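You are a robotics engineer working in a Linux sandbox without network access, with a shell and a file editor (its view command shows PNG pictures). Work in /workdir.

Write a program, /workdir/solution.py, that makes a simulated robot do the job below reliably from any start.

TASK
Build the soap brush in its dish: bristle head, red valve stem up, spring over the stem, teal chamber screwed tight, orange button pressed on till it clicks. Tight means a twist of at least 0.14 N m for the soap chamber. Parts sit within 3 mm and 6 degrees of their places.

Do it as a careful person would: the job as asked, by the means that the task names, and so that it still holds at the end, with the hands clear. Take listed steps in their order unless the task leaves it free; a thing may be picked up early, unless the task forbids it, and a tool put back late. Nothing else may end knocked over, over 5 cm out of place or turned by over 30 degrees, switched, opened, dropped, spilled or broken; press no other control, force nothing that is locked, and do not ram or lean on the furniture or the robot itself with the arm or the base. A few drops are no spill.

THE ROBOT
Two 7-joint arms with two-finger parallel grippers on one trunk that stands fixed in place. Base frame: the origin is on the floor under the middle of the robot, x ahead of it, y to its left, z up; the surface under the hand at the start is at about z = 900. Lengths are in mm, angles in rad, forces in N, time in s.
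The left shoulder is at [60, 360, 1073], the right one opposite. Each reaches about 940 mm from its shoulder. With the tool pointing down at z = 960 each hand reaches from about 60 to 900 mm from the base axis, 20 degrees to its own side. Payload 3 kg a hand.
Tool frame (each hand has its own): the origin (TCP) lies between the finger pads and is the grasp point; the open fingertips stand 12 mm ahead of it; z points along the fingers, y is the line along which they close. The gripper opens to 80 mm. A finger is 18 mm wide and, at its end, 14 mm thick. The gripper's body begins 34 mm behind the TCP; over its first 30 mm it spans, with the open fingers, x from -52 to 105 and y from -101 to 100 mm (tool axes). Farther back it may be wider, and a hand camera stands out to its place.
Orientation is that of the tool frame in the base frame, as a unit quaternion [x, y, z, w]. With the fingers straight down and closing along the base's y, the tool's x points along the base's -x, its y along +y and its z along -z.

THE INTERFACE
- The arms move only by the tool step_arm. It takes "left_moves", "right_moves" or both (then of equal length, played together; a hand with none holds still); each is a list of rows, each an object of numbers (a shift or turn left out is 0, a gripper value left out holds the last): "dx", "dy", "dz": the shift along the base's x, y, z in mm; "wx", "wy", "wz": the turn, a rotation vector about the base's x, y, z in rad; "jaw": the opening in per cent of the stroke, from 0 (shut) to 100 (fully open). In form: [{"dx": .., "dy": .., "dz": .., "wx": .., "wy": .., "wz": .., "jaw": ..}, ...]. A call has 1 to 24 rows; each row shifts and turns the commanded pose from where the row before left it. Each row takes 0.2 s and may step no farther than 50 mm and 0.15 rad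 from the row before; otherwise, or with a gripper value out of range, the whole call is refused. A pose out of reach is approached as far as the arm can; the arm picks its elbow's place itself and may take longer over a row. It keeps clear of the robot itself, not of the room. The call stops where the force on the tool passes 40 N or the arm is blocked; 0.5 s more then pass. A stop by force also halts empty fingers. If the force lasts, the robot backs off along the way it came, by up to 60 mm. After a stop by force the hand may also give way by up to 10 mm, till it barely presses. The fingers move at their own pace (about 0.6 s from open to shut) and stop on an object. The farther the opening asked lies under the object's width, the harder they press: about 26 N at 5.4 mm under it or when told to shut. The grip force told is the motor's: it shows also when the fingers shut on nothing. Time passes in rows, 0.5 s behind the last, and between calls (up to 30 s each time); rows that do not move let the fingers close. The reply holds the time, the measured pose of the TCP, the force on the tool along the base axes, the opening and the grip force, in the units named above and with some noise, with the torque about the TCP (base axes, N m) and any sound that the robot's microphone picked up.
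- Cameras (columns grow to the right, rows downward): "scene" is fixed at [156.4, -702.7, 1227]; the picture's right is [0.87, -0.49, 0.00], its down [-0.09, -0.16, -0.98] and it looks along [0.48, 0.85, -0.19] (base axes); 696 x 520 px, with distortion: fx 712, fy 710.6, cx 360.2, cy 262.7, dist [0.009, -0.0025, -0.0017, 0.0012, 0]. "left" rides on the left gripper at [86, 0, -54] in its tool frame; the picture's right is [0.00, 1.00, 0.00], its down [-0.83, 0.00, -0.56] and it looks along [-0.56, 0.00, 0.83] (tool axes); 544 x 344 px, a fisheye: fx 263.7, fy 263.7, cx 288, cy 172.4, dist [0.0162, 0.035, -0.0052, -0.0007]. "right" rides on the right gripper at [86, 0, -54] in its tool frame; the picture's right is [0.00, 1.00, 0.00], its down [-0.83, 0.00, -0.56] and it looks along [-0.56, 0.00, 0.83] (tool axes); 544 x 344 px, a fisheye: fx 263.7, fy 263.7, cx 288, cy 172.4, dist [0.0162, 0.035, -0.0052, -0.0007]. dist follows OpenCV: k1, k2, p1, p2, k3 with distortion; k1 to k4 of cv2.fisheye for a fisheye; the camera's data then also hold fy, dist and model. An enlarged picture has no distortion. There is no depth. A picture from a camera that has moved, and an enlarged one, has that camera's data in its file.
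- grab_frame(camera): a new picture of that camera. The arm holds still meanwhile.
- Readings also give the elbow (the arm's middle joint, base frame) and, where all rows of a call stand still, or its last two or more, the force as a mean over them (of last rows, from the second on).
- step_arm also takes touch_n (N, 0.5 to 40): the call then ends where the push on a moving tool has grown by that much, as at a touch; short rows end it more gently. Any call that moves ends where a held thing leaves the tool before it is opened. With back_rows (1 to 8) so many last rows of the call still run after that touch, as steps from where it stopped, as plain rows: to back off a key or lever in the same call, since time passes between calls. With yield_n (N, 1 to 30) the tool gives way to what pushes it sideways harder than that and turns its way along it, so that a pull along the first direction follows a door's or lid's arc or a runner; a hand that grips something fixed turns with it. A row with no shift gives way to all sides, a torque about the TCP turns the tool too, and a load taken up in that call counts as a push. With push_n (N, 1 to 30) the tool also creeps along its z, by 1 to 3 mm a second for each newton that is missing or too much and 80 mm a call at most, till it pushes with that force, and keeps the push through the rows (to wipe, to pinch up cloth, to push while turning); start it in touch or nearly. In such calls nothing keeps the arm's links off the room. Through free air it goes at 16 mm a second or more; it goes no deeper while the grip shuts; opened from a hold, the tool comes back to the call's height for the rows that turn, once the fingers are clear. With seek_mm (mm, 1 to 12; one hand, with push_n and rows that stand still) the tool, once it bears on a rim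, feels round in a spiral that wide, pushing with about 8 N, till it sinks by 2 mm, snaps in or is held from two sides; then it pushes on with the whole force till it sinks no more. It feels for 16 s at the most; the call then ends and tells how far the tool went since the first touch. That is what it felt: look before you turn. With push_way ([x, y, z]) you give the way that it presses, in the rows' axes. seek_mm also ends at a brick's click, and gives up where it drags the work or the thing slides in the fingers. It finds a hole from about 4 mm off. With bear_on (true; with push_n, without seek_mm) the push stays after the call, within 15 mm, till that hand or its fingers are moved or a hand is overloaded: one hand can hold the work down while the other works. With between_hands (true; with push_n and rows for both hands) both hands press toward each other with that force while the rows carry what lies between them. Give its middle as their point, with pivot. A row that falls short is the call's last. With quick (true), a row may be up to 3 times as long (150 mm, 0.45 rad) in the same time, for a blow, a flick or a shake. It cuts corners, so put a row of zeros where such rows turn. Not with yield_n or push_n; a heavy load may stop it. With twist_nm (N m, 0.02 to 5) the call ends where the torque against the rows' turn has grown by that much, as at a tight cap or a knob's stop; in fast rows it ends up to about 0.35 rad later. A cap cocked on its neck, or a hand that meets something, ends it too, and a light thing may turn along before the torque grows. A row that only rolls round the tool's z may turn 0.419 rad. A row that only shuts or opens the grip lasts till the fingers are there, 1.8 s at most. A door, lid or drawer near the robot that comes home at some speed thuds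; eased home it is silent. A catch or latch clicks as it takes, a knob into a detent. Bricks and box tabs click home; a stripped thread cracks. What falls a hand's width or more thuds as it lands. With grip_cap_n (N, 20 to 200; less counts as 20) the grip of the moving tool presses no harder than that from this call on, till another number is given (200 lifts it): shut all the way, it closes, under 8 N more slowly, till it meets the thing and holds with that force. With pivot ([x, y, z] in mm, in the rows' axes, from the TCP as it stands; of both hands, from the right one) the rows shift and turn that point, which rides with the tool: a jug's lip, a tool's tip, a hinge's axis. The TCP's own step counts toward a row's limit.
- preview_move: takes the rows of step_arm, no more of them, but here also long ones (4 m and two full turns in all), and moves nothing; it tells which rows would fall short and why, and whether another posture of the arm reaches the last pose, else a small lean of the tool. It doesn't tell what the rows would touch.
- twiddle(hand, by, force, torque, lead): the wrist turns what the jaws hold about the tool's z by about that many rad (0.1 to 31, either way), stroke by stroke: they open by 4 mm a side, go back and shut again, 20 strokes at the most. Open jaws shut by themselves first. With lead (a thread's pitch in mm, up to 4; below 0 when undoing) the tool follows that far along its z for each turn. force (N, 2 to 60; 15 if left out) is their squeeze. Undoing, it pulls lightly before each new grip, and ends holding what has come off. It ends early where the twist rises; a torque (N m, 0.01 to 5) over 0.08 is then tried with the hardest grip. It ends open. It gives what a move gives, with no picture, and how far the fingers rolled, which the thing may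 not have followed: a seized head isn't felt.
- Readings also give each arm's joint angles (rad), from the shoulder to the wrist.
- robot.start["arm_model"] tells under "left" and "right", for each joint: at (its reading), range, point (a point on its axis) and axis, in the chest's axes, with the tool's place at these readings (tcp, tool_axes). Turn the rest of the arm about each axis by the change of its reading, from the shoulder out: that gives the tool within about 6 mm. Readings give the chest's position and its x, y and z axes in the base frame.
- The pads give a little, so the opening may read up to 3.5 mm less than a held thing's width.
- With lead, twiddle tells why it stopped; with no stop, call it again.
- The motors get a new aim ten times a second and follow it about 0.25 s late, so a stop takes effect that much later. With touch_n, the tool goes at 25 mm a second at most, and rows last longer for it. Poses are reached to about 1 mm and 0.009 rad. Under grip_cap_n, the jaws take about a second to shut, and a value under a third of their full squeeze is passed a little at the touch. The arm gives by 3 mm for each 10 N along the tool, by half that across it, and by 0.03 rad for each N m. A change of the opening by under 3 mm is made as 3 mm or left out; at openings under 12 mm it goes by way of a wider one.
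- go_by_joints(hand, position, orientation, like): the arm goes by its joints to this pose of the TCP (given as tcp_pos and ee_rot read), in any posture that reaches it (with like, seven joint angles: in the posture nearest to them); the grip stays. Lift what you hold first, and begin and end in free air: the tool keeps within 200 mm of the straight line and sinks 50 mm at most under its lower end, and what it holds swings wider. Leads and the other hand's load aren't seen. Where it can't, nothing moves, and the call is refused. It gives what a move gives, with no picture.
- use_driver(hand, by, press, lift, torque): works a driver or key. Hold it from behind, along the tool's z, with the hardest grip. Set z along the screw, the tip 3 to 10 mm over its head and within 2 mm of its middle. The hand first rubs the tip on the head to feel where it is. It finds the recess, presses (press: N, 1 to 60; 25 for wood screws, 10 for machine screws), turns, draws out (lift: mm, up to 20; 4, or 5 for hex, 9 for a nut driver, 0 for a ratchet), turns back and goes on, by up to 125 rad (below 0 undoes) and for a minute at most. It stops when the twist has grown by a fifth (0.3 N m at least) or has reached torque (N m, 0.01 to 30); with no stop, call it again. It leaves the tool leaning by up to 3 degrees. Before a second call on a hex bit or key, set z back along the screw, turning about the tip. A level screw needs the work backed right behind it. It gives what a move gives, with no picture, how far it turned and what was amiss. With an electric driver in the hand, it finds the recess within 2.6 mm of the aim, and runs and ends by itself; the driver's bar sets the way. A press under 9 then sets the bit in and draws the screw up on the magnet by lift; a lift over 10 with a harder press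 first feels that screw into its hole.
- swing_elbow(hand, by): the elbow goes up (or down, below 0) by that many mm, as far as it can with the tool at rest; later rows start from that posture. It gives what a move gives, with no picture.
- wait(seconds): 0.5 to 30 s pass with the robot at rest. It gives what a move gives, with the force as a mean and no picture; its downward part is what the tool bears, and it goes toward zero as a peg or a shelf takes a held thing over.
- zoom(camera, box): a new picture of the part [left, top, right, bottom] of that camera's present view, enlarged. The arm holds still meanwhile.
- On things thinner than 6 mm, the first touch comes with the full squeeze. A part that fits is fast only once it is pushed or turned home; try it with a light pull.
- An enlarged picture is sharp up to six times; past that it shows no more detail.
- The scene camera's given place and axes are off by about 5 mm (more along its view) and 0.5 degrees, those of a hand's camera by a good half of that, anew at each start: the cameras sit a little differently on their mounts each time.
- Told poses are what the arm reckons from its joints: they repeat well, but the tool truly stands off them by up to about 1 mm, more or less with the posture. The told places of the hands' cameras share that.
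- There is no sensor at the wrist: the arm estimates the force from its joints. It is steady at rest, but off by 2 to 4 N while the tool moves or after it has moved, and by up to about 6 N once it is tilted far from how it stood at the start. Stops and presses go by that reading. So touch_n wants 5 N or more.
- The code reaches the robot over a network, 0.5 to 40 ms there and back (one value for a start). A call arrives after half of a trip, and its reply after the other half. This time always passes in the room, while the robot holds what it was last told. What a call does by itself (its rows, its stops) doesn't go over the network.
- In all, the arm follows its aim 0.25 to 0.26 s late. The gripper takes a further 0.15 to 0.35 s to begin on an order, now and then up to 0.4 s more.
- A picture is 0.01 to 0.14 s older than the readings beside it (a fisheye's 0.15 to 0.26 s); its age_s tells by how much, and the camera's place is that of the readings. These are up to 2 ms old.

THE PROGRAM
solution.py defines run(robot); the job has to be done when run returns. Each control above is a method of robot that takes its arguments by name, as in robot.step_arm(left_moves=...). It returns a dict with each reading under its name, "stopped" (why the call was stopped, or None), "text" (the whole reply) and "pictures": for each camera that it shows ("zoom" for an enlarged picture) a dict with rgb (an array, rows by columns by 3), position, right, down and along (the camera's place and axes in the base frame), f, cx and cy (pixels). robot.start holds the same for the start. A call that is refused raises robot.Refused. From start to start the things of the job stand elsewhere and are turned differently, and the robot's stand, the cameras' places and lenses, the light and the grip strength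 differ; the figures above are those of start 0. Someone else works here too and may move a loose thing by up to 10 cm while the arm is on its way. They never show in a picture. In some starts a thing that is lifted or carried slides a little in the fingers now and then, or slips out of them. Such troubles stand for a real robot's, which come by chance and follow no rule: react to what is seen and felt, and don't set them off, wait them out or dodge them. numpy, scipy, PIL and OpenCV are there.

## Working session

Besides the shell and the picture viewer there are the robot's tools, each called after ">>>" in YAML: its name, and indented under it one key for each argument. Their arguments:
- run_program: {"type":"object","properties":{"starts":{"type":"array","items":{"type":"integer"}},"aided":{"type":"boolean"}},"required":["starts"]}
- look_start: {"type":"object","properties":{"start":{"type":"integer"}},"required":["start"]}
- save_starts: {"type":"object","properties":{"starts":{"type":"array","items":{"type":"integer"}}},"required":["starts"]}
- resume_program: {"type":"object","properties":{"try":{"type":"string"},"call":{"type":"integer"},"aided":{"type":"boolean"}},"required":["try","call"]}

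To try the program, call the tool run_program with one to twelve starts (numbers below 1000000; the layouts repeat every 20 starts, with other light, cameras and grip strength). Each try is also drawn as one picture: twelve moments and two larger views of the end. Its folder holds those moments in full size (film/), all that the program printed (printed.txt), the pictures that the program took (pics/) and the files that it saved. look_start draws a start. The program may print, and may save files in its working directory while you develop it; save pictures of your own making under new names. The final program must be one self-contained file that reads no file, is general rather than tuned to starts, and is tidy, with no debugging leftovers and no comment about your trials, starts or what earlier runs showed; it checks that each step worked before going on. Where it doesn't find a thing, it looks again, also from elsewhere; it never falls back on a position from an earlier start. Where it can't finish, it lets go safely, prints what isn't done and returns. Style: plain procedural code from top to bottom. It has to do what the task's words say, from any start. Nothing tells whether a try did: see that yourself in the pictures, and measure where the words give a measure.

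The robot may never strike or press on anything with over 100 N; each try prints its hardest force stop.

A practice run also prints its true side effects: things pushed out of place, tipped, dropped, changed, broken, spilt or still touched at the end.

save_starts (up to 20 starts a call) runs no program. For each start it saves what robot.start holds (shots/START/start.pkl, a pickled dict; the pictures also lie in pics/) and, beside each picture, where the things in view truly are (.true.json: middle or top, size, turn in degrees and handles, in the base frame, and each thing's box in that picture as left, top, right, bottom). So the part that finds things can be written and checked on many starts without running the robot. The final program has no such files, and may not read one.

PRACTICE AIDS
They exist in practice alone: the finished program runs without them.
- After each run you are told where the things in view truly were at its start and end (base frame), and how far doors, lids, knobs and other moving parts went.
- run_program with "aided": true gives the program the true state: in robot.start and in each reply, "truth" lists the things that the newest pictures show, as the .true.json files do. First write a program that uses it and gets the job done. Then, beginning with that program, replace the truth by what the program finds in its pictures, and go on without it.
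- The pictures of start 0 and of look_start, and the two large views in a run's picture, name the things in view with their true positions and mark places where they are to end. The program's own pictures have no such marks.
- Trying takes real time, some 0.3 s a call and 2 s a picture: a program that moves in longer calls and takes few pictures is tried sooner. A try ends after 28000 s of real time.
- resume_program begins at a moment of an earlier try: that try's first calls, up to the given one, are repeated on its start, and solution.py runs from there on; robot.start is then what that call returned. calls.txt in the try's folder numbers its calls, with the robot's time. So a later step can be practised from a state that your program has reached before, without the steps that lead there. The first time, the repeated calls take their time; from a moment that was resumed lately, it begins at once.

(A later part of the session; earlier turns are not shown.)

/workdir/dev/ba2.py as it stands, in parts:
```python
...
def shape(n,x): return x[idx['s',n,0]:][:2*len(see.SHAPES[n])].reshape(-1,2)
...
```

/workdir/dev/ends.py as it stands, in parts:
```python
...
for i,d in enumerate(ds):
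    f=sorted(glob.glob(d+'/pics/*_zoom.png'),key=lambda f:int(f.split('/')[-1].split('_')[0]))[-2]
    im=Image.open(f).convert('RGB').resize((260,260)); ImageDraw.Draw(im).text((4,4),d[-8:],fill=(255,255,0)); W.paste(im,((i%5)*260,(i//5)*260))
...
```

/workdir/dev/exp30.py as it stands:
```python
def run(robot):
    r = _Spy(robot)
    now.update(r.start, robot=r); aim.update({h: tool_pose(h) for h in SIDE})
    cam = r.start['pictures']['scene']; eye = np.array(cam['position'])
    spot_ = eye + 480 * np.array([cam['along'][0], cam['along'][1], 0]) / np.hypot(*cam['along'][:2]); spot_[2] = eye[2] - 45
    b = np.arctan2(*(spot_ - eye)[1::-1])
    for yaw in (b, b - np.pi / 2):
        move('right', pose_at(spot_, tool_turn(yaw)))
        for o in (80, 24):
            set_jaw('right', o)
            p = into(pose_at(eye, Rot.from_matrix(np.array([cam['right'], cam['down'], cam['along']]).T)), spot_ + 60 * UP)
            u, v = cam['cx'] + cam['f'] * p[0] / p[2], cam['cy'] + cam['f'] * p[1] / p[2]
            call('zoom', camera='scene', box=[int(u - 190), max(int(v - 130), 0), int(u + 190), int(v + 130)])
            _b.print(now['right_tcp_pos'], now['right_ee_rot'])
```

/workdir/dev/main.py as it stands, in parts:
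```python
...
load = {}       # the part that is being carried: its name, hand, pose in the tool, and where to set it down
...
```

```bash
cd /workdir && sed -n 830,1213p solution.py
```

```text
    if tilt_of(tool) > 135:
        return cost + abs(yaw - bearing(hand, tool[:3, 3]))
    # A hand that leans far is best held with its wrist to one side and toward the robot, and well off the counter.
    pointing = abs(wrapped(np.arctan2(tool[1, 2], tool[0, 2]) - bearing(hand, tool[:3, 3])))
    return cost + 8 * abs(pointing - 1.1) + 100 * (pointing < 0.5 or tilt_of(tool) < 95)


def yaws_for(hand, place):
    return middle_yaw(hand, place) + np.radians(np.arange(-150, 151, 15))


def lean_for(held):
    """The tool's lean at which the held part is upright."""
    return np.arctan2(-held[0, 2], -held[2, 2])


def seated_tool(name, held, yaw):
    tool = pose_at(0, tool_turn(yaw, lean_for(held)))
    return pose_at((seat_of(name) - tool @ held)[:3, 3]) @ tool


def plan_release(hand, name, held):
    """The yaw that suits best for putting the held part in, and its cost."""
    beside = [BASE[name], name, 'dish'] + built
    costs = {yaw: strain(hand, seated_tool(name, held, yaw), OPENING[name], beside)
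             for yaw in yaws_for(hand, places['dish'][:3, 3])}
    return min(costs.items(), key=lambda plan: plan[1])


def drawn_back(name, pose, tool):
    """The tool drawn back till its fingertips clear what the part rests on, and its body clears the part."""
    too_low = bottom_of(name, pose) + 1.2 - out_of(tool, fingertips(0))[:, 2].min()
    too_deep = -30 - into(tool, skin(name, pose))[:, 2].min()
    return pose_at(-max(-too_low / tool[2, 2], too_deep, 0) * tool[:3, 2]) @ tool


def grasp_tool(name, pose, yaw, lean):
    """The tool's pose for taking a part; a tilted part is taken across its axis."""
    if np.hypot(*pose[:2, 2]) > 0.15:
        yaw += wrapped(2 * (np.arctan2(pose[1, 2], pose[0, 2]) - yaw)) / 2
    height = min(GRIP_HEIGHT[name], HEIGHT[name] - 10) if lying(pose) else GRIP_HEIGHT[name]
    return drawn_back(name, pose, pose_at(out_of(pose, height * UP), tool_turn(yaw, lean)))


def plan_fetch(name, opening):
    """The hand and tool pose that suit best for gripping a part by any free sides, leaning so as to right it later."""
    pose, plans = places[name], []
    for lean in np.radians([0, 17, -17, 30, -30, -45, -60]):
        for hand in SIDE:
            for yaw in yaws_for(hand, pose[:3, 3]):
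                tool = drawn_back(name, pose, pose_at(out_of(pose, HEIGHT[name] / 2 * UP), tool_turn(yaw, lean)))
                held = np.linalg.inv(tool) @ pose
                cost = 40 * abs(lean_for(held)) + 40 * abs(held[1, 2]) + 3 * (hand not in offsets)
                effort = strain(hand, tool, opening, [name])
                if effort < 100:
                    plans.append((cost + effort + 15 * clutter(name, tool), hand, tool))
    if not plans:
        miss(name)
        raise Trouble(f'no hand can get at the {name}')
    return min(plans, key=lambda plan: plan[0])[1:]


def plan_lay_down(hand, name, opening):
    """Where to let go of the held part: upright or else level, low over the counter, and easy to take again."""
    plans, middle = [], work_area()
    for free in vacated or [places[name]]:
        for lean in np.radians([35, 30, 22, 15, 8, 0, -8, -15, -22, -30, -38, -45, -52, -60, -68, -75]):
            for yaw in yaws_for(hand, free[:3, 3]):
                tool = pose_at(free[:3, 3], tool_turn(yaw, lean))
                tool = pose_at((TABLE - bottom_of(name, tool @ load['held'])) * UP) @ tool
                fall = max(TABLE + 9 - out_of(tool, underside())[:, 2].min(), 0)
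                tool = pose_at(fall * UP) @ tool
                pose = grounded(name, tool @ load['held'])
                again = grasp_tool(name, pose, np.arctan2(-pose[1, 2], -pose[0, 2]), 0.25 * lying(pose))
                tilt = tilt_of(pose)
                cost = 0.6 * tilt if tilt < 35 else 45 + min(1.5 * abs(tilt - 90), 50)
                cost += strain(hand, tool, opening, [name]) + 0.02 * fall ** 2 + 0.08 * apart(free, middle)
                plans.append((cost + min(strain(other, again, OPENING[name], [name]) for other in SIDE), tool))
    return min(plans, key=lambda plan: plan[0])[1]


def fetch(name):
    """Moves a part that cannot be put in as it lies: into the open, and turned as far toward upright as can be."""
    opening = min(np.hypot(HEIGHT[name], 2 * RADIUS[name]) + 10, 80)
    hand, _ = plan_fetch(name, opening)
    calibrate(hand)
    swing = (0, -1.4, 0.9)[sum(other == name for other, _ in barred) % 3]
    travel(hand, lookout(hand, places[name][:3, 3], swing, TABLE + 110))
    look_at(hand, name)
    hand, tool = plan_fetch(name, opening)
    travel(hand, tool)
    set_jaw(hand, opening)
    take(hand, name, tool, excess=opening)
    load.update(hand=hand, name=name, held=np.linalg.inv(tool_pose(hand)) @ places[name])
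    load['rest'] = plan_lay_down(hand, name, opening)
    raise Trouble(f'the {name} has to be laid down anew')


def plan_grasp(name):
    """The hand, yaw and lean that suit best both for taking the part and for putting it in."""
    poses = [places[name]]
    if name == 'spring' and lying(places[name]):
        poses.append(places[name] @ pose_at(HEIGHT[name] * UP, Rot.from_euler('y', np.pi)))
    beside = [name] + (['dish'] + built) * int(apart(places[name], places['dish']) < 20)
    plans, releases = [], {}
    for hand in SIDE:
        for lean in np.radians([0, 6, -6, 12, -12, 17, -17, 22, -22, 30, -30]):
            for pose in poses:
                for yaw in yaws_for(hand, pose[:3, 3])[::5 if lying(pose) else 1]:
                    tool = grasp_tool(name, pose, yaw, lean)
                    held = np.linalg.inv(tool) @ pose
                    key = hand, round(lean_for(held), 1)
                    if key not in releases:
                        releases[key] = plan_release(hand, name, held)[1] + 25 * abs(lean_for(held))
                    cost = releases[key] + 3 * (hand not in offsets) + 2 * (aim[hand][2, 3] > 1200)
                    if cost < min([plan[0] for plan in plans], default=np.inf):
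                        cost += strain(hand, tool, OPENING[name], beside) + 15 * clutter(name, tool)
                        plans.append((cost, hand, yaw, lean, pose))
    cost, hand, yaw, lean, places[name] = min(plans, key=lambda plan: plan[0])
    if cost > 100 or name == 'button' and lying(places[name]):
        fetch(name)
    return hand, yaw, lean


def take(hand, name, tool, excess=2.0):
    """Lowers the open hand over a part and shuts it; the part may prove wider than usual by excess."""
    if move(hand, tool, step=5, touch=6) and aim[hand][2, 3] > tool[2, 3] + 2:
        barred.append((name, yaw_of(hand, tool)))
        raise Trouble(f'the hand met something beside the {name}')
    set_jaw(hand, 0)
    if not -4.5 < now[hand + '_opening'] - GRIP_WIDTH[name] < excess:
        if now[hand + '_opening'] < 3:
            miss(name)
        raise Trouble(f'the fingers did not close on the {name}')


def pick(name):
    """Takes a part, after a look from the side that suits best."""
    hand, yaw, lean = plan_grasp(name)
    for last_look in (False, False, True):
        calibrate(hand)
        travel(hand, grasp_tool(name, places[name], yaw, lean))
        set_jaw(hand, OPENING[name])
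        look_at(hand, name)
        tool = grasp_tool(name, places[name], yaw, lean)
        if last_look or clutter(name, tool) < 0.1:
            break
        plan = plan_grasp(name)
        if plan[0] == hand and np.allclose(plan[1:], (yaw, lean), atol=0.1):
            break
        hand, yaw, lean = plan
    move(hand, raised(tool, clear_level(hand, tool)))
    take(hand, name, tool)
    held = np.linalg.inv(tool_pose(hand)) @ places[name]
    height = into(held, np.zeros(3))[2] * UP
    held = pose_at(out_of(held, height) * [1, 0, 1], tool_turn(0, lean_for(held)).inv()) @ pose_at(-height)
    load.update(hand=hand, name=name, held=held, rest=tool)
    if tilt_of(places[name]) < 5 and places[name][2, 3] < TABLE + 2:
        vacated.append(places[name])


def let_go(hand, name):
    """Opens the hand and lifts it. The chamber can cling to a finger, and is then wiped off on its seat."""
    load.clear()
    tops.append(top_of([name]))
    down = aim[hand]
    up = raised(down, max(top_of([name] + built), down[2, 3]) + 28)
    set_jaw(hand, min(max(OPENING[name], now[hand + '_opening'] + 9), 80))
    clinging = pose_at(up[:3, 3] - down[:3, 3]) @ places[name]
    for _ in range(4):
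        move(hand, up)
        if name != 'chamber':
            return
        pic = snap(hand, skin(name, clinging), 14)
        if not coloured(pic, name, clinging) or fit_askew(pic, name, clinging)[1] < 0.65:
            return
        move(hand, pose_at(-7 * UP) @ down, step=4, touch=20)
    raise Trouble(f'the {name} clings to a finger')


def hover(tool, base):
    """Where the hand waits before it goes down to this pose: so that its camera sees the base past the held part."""
    lift = top_of(['dish'] + built) + 22 - bottom_of(load['name'], tool @ load['held'])
    camera = pose_at(lift * UP) @ tool @ MOUNT
    ahead = np.cross(tool[:3, 1], UP)
    sight = out_of(places[base], HEIGHT[base] * UP) - camera[:3, 3]
    held = skin(load['name'], pose_at(lift * UP) @ tool @ load['held']) - camera[:3, 3]
    past_held = np.arctan2(held @ ahead, -held[:, 2]).min() - 0.1 * np.hypot(*tool[:2, 2])
    steepest = min(np.arctan2(camera[:3, 2] @ ahead, -camera[2, 2]) + 0.15, past_held, 1.4)
    return pose_at(lift * UP + max(sight @ ahead + sight[2] * np.tan(steepest), 0) * ahead) @ tool


def put(name):
    """Carries the held part to the brush and lowers it into its seat."""
    hand, base = load['hand'], BASE[name]
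    trials = [0, 0, 1.4, -1.4, 2.8, -2.8]
    for _ in range(10):
        yaw, cost = plan_release(hand, name, load['held'])
        if cost > 100 or not trials:
            break
        expected = seated_tool(name, load['held'], yaw)
        travel(hand, hover(expected, base))
        pic = snap(hand, np.vstack([skin(name, places[name]), skin(base, places[base])]), 7)
        pose, quality = fit_held(pic, name, places[name])
        if quality > FAIR:
            places[name], load['held'] = pose, np.linalg.inv(pic['tool']) @ pose
        pose, quality = fit_near(pic, base, places[base], 12)
        if quality < FAIR:
            barred.append((base, yaw))
            raise Trouble(f'the {base} is not where it was seen')
        note_place(base, pose, pic)
        seat = seated_tool(name, load['held'], yaw)
        if apart(seat, expected) > 6:
            continue
        # The picture tells least along the camera's direction, so further trials spread along it.
        seat = pose_at(trials.pop(0) * np.cross(seat[:3, 1], UP)) @ seat
        if apart(seat, aim[hand]) > 6:
            move(hand, raised(seat, aim[hand][2, 3]))
        move(hand, pose_at((top_of(['dish'] + built) + 10 - TABLE - SEAT[name]) * UP) @ seat)
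        move(hand, pose_at(-3 * UP) @ seat, step=3, touch=6)
        if places[name][2, 3] < TABLE + SEAT[name] + 2.5:
            return let_go(hand, name)
    barred.append((base, yaw))
    raise Trouble(f'the {name} does not go in')


def install(name):
    pick(name)
    hand = load['hand']
    put(name)
    if not examine(hand, name):
        raise Trouble(f'the {name} does not sit right')


def grip_chamber(hand, yaw):
    tool = grasp_tool('chamber', places['chamber'], yaw, 0)
    if 'button' in built:
        tool = pose_at(9 * UP) @ tool
    travel(hand, tool)
    set_jaw(hand, OPENING['chamber'])
    take(hand, 'chamber', tool)


def bracing(hand, axis, force, count):
    """Rows that keep the tool over the axis while its push grows by that force, which bends the arm outward."""
    way = bearing(hand, axis)
    dx, dy = (axis - aim[hand][:3, 3])[:2] - 0.085 * force * np.array([np.cos(way), np.sin(way)])
    return [dict(dx=dx / count, dy=dy / count)] * count


def screw():
    """Screws the chamber down, pressing the head into the dish so that it does not turn along."""
    hand = go_over_brush()
    look_at(hand, 'chamber', rise=4)
    axis, home = places['chamber'][:3, 3], TABLE + SEAT['chamber'] - THREAD_TURNS * THREAD_PITCH
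    # It is run a little past the end of its thread under a light push, and then tightened under a firm one.
    turns, stops = min((axis[2] - home) / THREAD_PITCH + 0.15, THREAD_TURNS) + 0.06, 0
    start = middle_yaw(hand, axis) + 2.3
    grip_chamber(hand, start)
    for _ in range(8):
        if turns > 0.05:
            angle = min(4.4, turns * 2 * np.pi)
            play(hand, bracing(hand, axis, 10, 3) + [dict(wz=-angle / 20)] * 20, push_n=10)
            play(hand, bracing(hand, axis, -10, 5), push_n=1)
            turns -= angle / (2 * np.pi)
        else:
            while stops < 2 and yaw_of(hand, aim[hand]) > start - 3.2:
                play(hand, bracing(hand, axis, 25, 5), push_n=25)
                stopped = play(hand, [dict(wz=-0.05)] * 24, push_n=25, twist_nm=0.22)
                stops = stops + 1 if 'torque grew' in str(stopped) else 0
            play(hand, bracing(hand, axis, 0, 5), push_n=1)
        if stops == 2:
            break
        set_jaw(hand, OPENING['chamber'])
        move(hand, pose_at([*axis[:2], home + turns * THREAD_PITCH + GRIP_HEIGHT['chamber']], tool_turn(start)))
        set_jaw(hand, 0)
    places['chamber'] = raised(places['chamber'], home + turns * THREAD_PITCH)
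    let_go(hand, 'chamber')
    look_at(hand, 'chamber', rise=6)
    if stops < 2 or places['chamber'][2, 3] > home + 1.5:
        raise Trouble('the chamber is not tight')
    done.add('tight')


def press():
    """Presses the button home with the shut fingertips."""
    hand = go_over_brush()
    look_at(hand, 'button', rise=4)
    place = out_of(places['button'], (HEIGHT['button'] + 12) * UP)
    tool = pose_at(place, tool_turn(bearing(hand, place)))
    travel(hand, pose_at(14 * UP) @ tool)
    set_jaw(hand, 0)
    for force in (12, 18, 25):
        move(hand, pose_at(-10 * UP) @ tool, step=1.5, touch=force)
        move(hand, pose_at(14 * UP) @ tool)
        if 'clicked' in done:
            return set_jaw(hand, OPENING['chamber'])
    raise Trouble('the button did not click')


def centre():
    """Sets the brush back into the middle of the dish where it, or the spring in it, stands too far from there."""
    for attempt in range(4):
        hand = go_over_brush()
        look_at(hand, 'dish')
        look_at(hand, 'chamber')
        if 'button' not in built:
            pose, quality = fit_near(views['chamber'], 'spring', raised(places['chamber'], TABLE + SEAT['spring']), 2)
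            stray[:] = (pose - places['chamber'])[:2, 3] * (quality > FAIR)
        errors = (places['chamber'] - places['dish'])[:2, 3] + np.outer([0, 1], stray)
        if np.linalg.norm(errors, axis=1).max() < 1.7 + 0.2 * attempt:
            return
        shift = np.r_[-errors.mean(0), 0]
        grip_chamber(hand, bearing(hand, places['dish'][:3, 3]))
        goal = pose_at(shift) @ tool_pose(hand)
        move(hand, pose_at(3 * UP) @ aim[hand])
        move(hand, pose_at(3 * UP) @ goal)
        move(hand, pose_at(-4 * UP) @ goal, step=2, touch=6)
        places.update({name: pose_at(shift) @ places[name] for name in built})
        let_go(hand, 'chamber')
    raise Trouble('the brush is off the middle of its dish')


def free_hands():
    """Sets down what is being carried, and lifts the hands clear."""
    if load:
        hand, name, tool = load['hand'], load['name'], load['rest']
        travel(hand, tool)
        move(hand, pose_at(-1 * UP) @ tool, step=4, touch=6)
        let_go(hand, name)
        forget(name)
    for hand in SIDE:
        aim[hand] = tool_pose(hand)
        if now[hand + '_grip_force'] > 5:
            set_jaw(hand, min(now[hand + '_opening'] + 14, 80))
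        lift_clear(hand)


def build():
    """Does all the steps that are still to be done."""
    for name in BASE:
        if missing:
            search()
        if name == 'button' and name not in built:
            if 'tight' not in done:
                screw()
            centre()
        if name not in built:
            install(name)
    if 'clicked' not in done:
        press()
    centre()
    if not examine(go_over_brush(), 'button'):
        raise Trouble('the button does not sit right')


def run(robot):
    now.update(robot.start, robot=robot)
    aim.update({hand: tool_pose(hand) for hand in SIDE})
    missing.update(dict.fromkeys(SHAPES, raised((aim['left'] + aim['right']) / 2, TABLE)[:3, 3]))
    troubles = []
    while len(troubles) < 30 and all(troubles.count(trouble) < 6 for trouble in troubles):
        try:
            if troubles:
                free_hands()
                if 'dish' in places:
                    review()
            build()
            print('The brush is built.')
            break
        except (Trouble, robot.Refused) as trouble:
            troubles.append(str(trouble))
            print(f'Trouble: {trouble}.')
    else:
        undone = [f'{name} not in place' for name in BASE if name not in built]
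        undone += ['chamber not tight'] * ('tight' not in done) + ['button not clicked'] * ('clicked' not in done)
        print('Not done: ' + ', '.join(undone or ['brush not checked in the middle of its dish']) + '.')
    try:
        free_hands()
        for hand in SIDE:
            if aim[hand][2, 3] < TABLE + 200:
                move(hand, lookout(hand, aim[hand][:3, 3], 0, TABLE + 250))
    except (Trouble, robot.Refused) as trouble:
        print(f'Not done: the hands are not clear, as {trouble}.')
```

```bash
cd /workdir && python3 - <<'E'
import cv2, numpy as np, json
d='runs/055_start227/pics/'
ids=['026','030','032','035','039','046','050','051','052','053','055','056']
ims=[]
for i in ids:
    im=cv2.imread(d+i+'_zoom.png'); j=json.load(open(d+i+'_zoom.json'))
    im=cv2.resize(im,(380,int(380*im.shape[0]/im.shape[1])))
    c=np.zeros((380,380,3),np.uint8); c[:min(380,im.shape[0])]=im[:380]
    cv2.putText(c,i+' '+str(np.round(j.get('position',[0,0,0]))),(4,16),0,0.5,(0,255,255),1)
    ims.append(c)
cv2.imwrite('/tmp/b.png',np.vstack([np.hstack(ims[k:k+4]) for k in (0,4,8)]))
E
```

```text
(no output)
```

View /tmp/b.png

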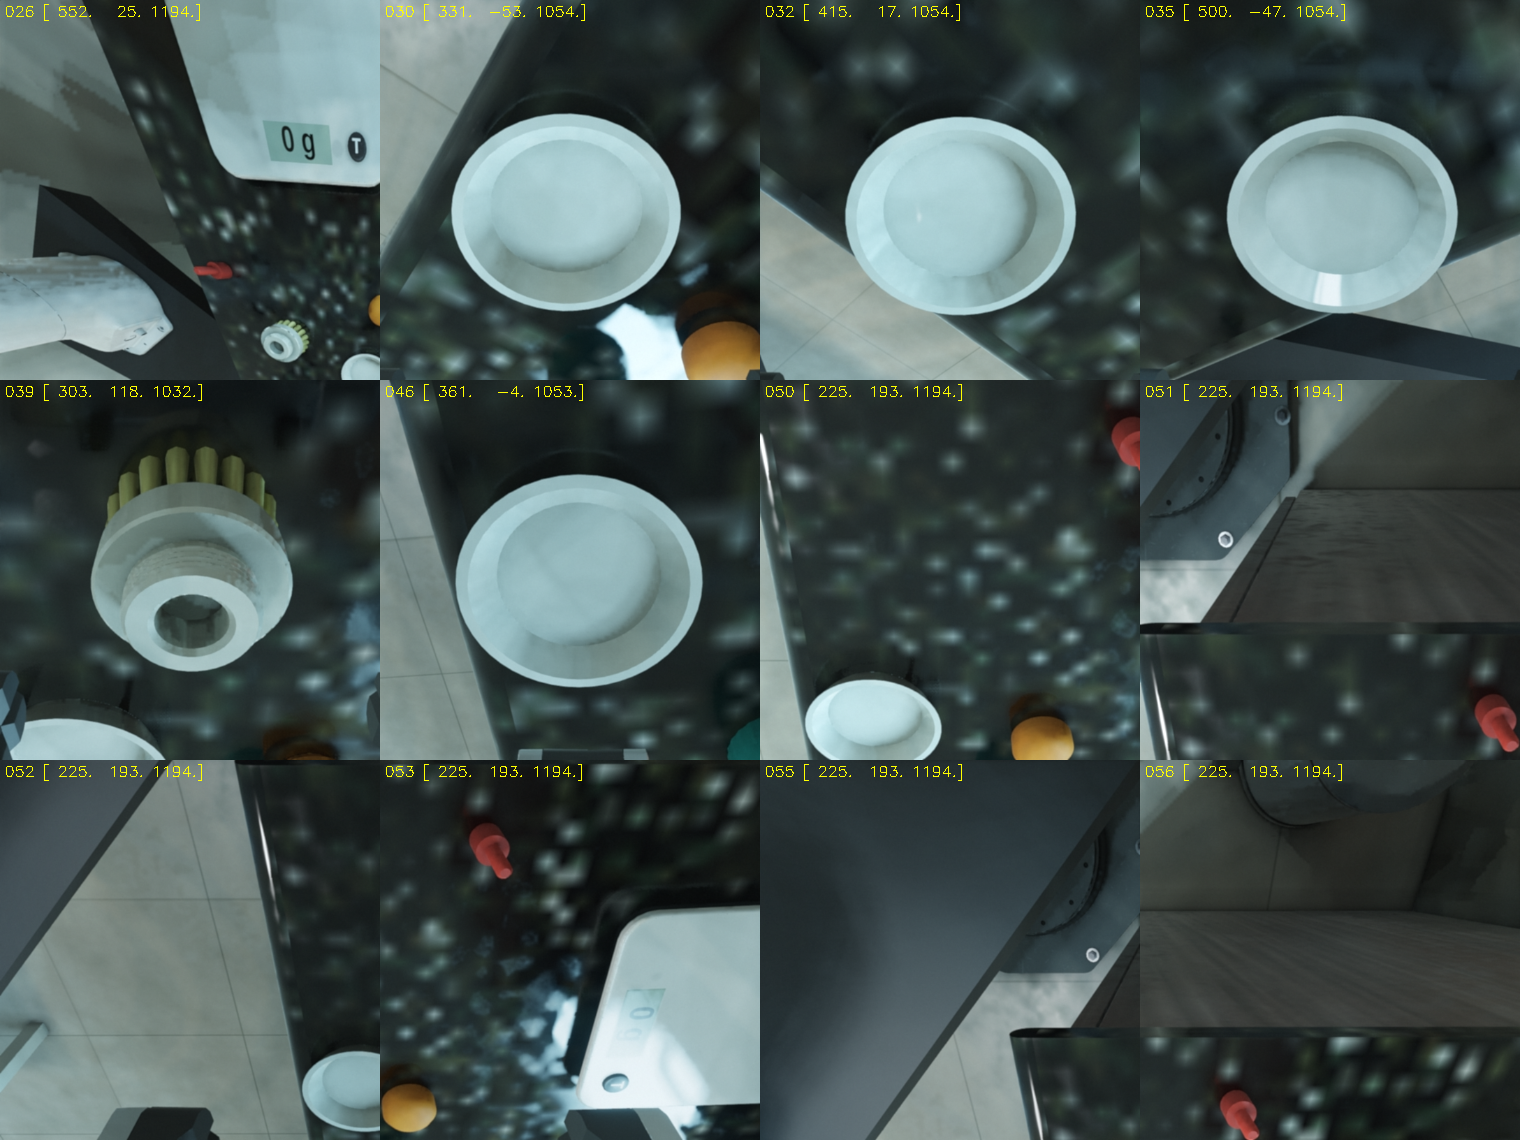

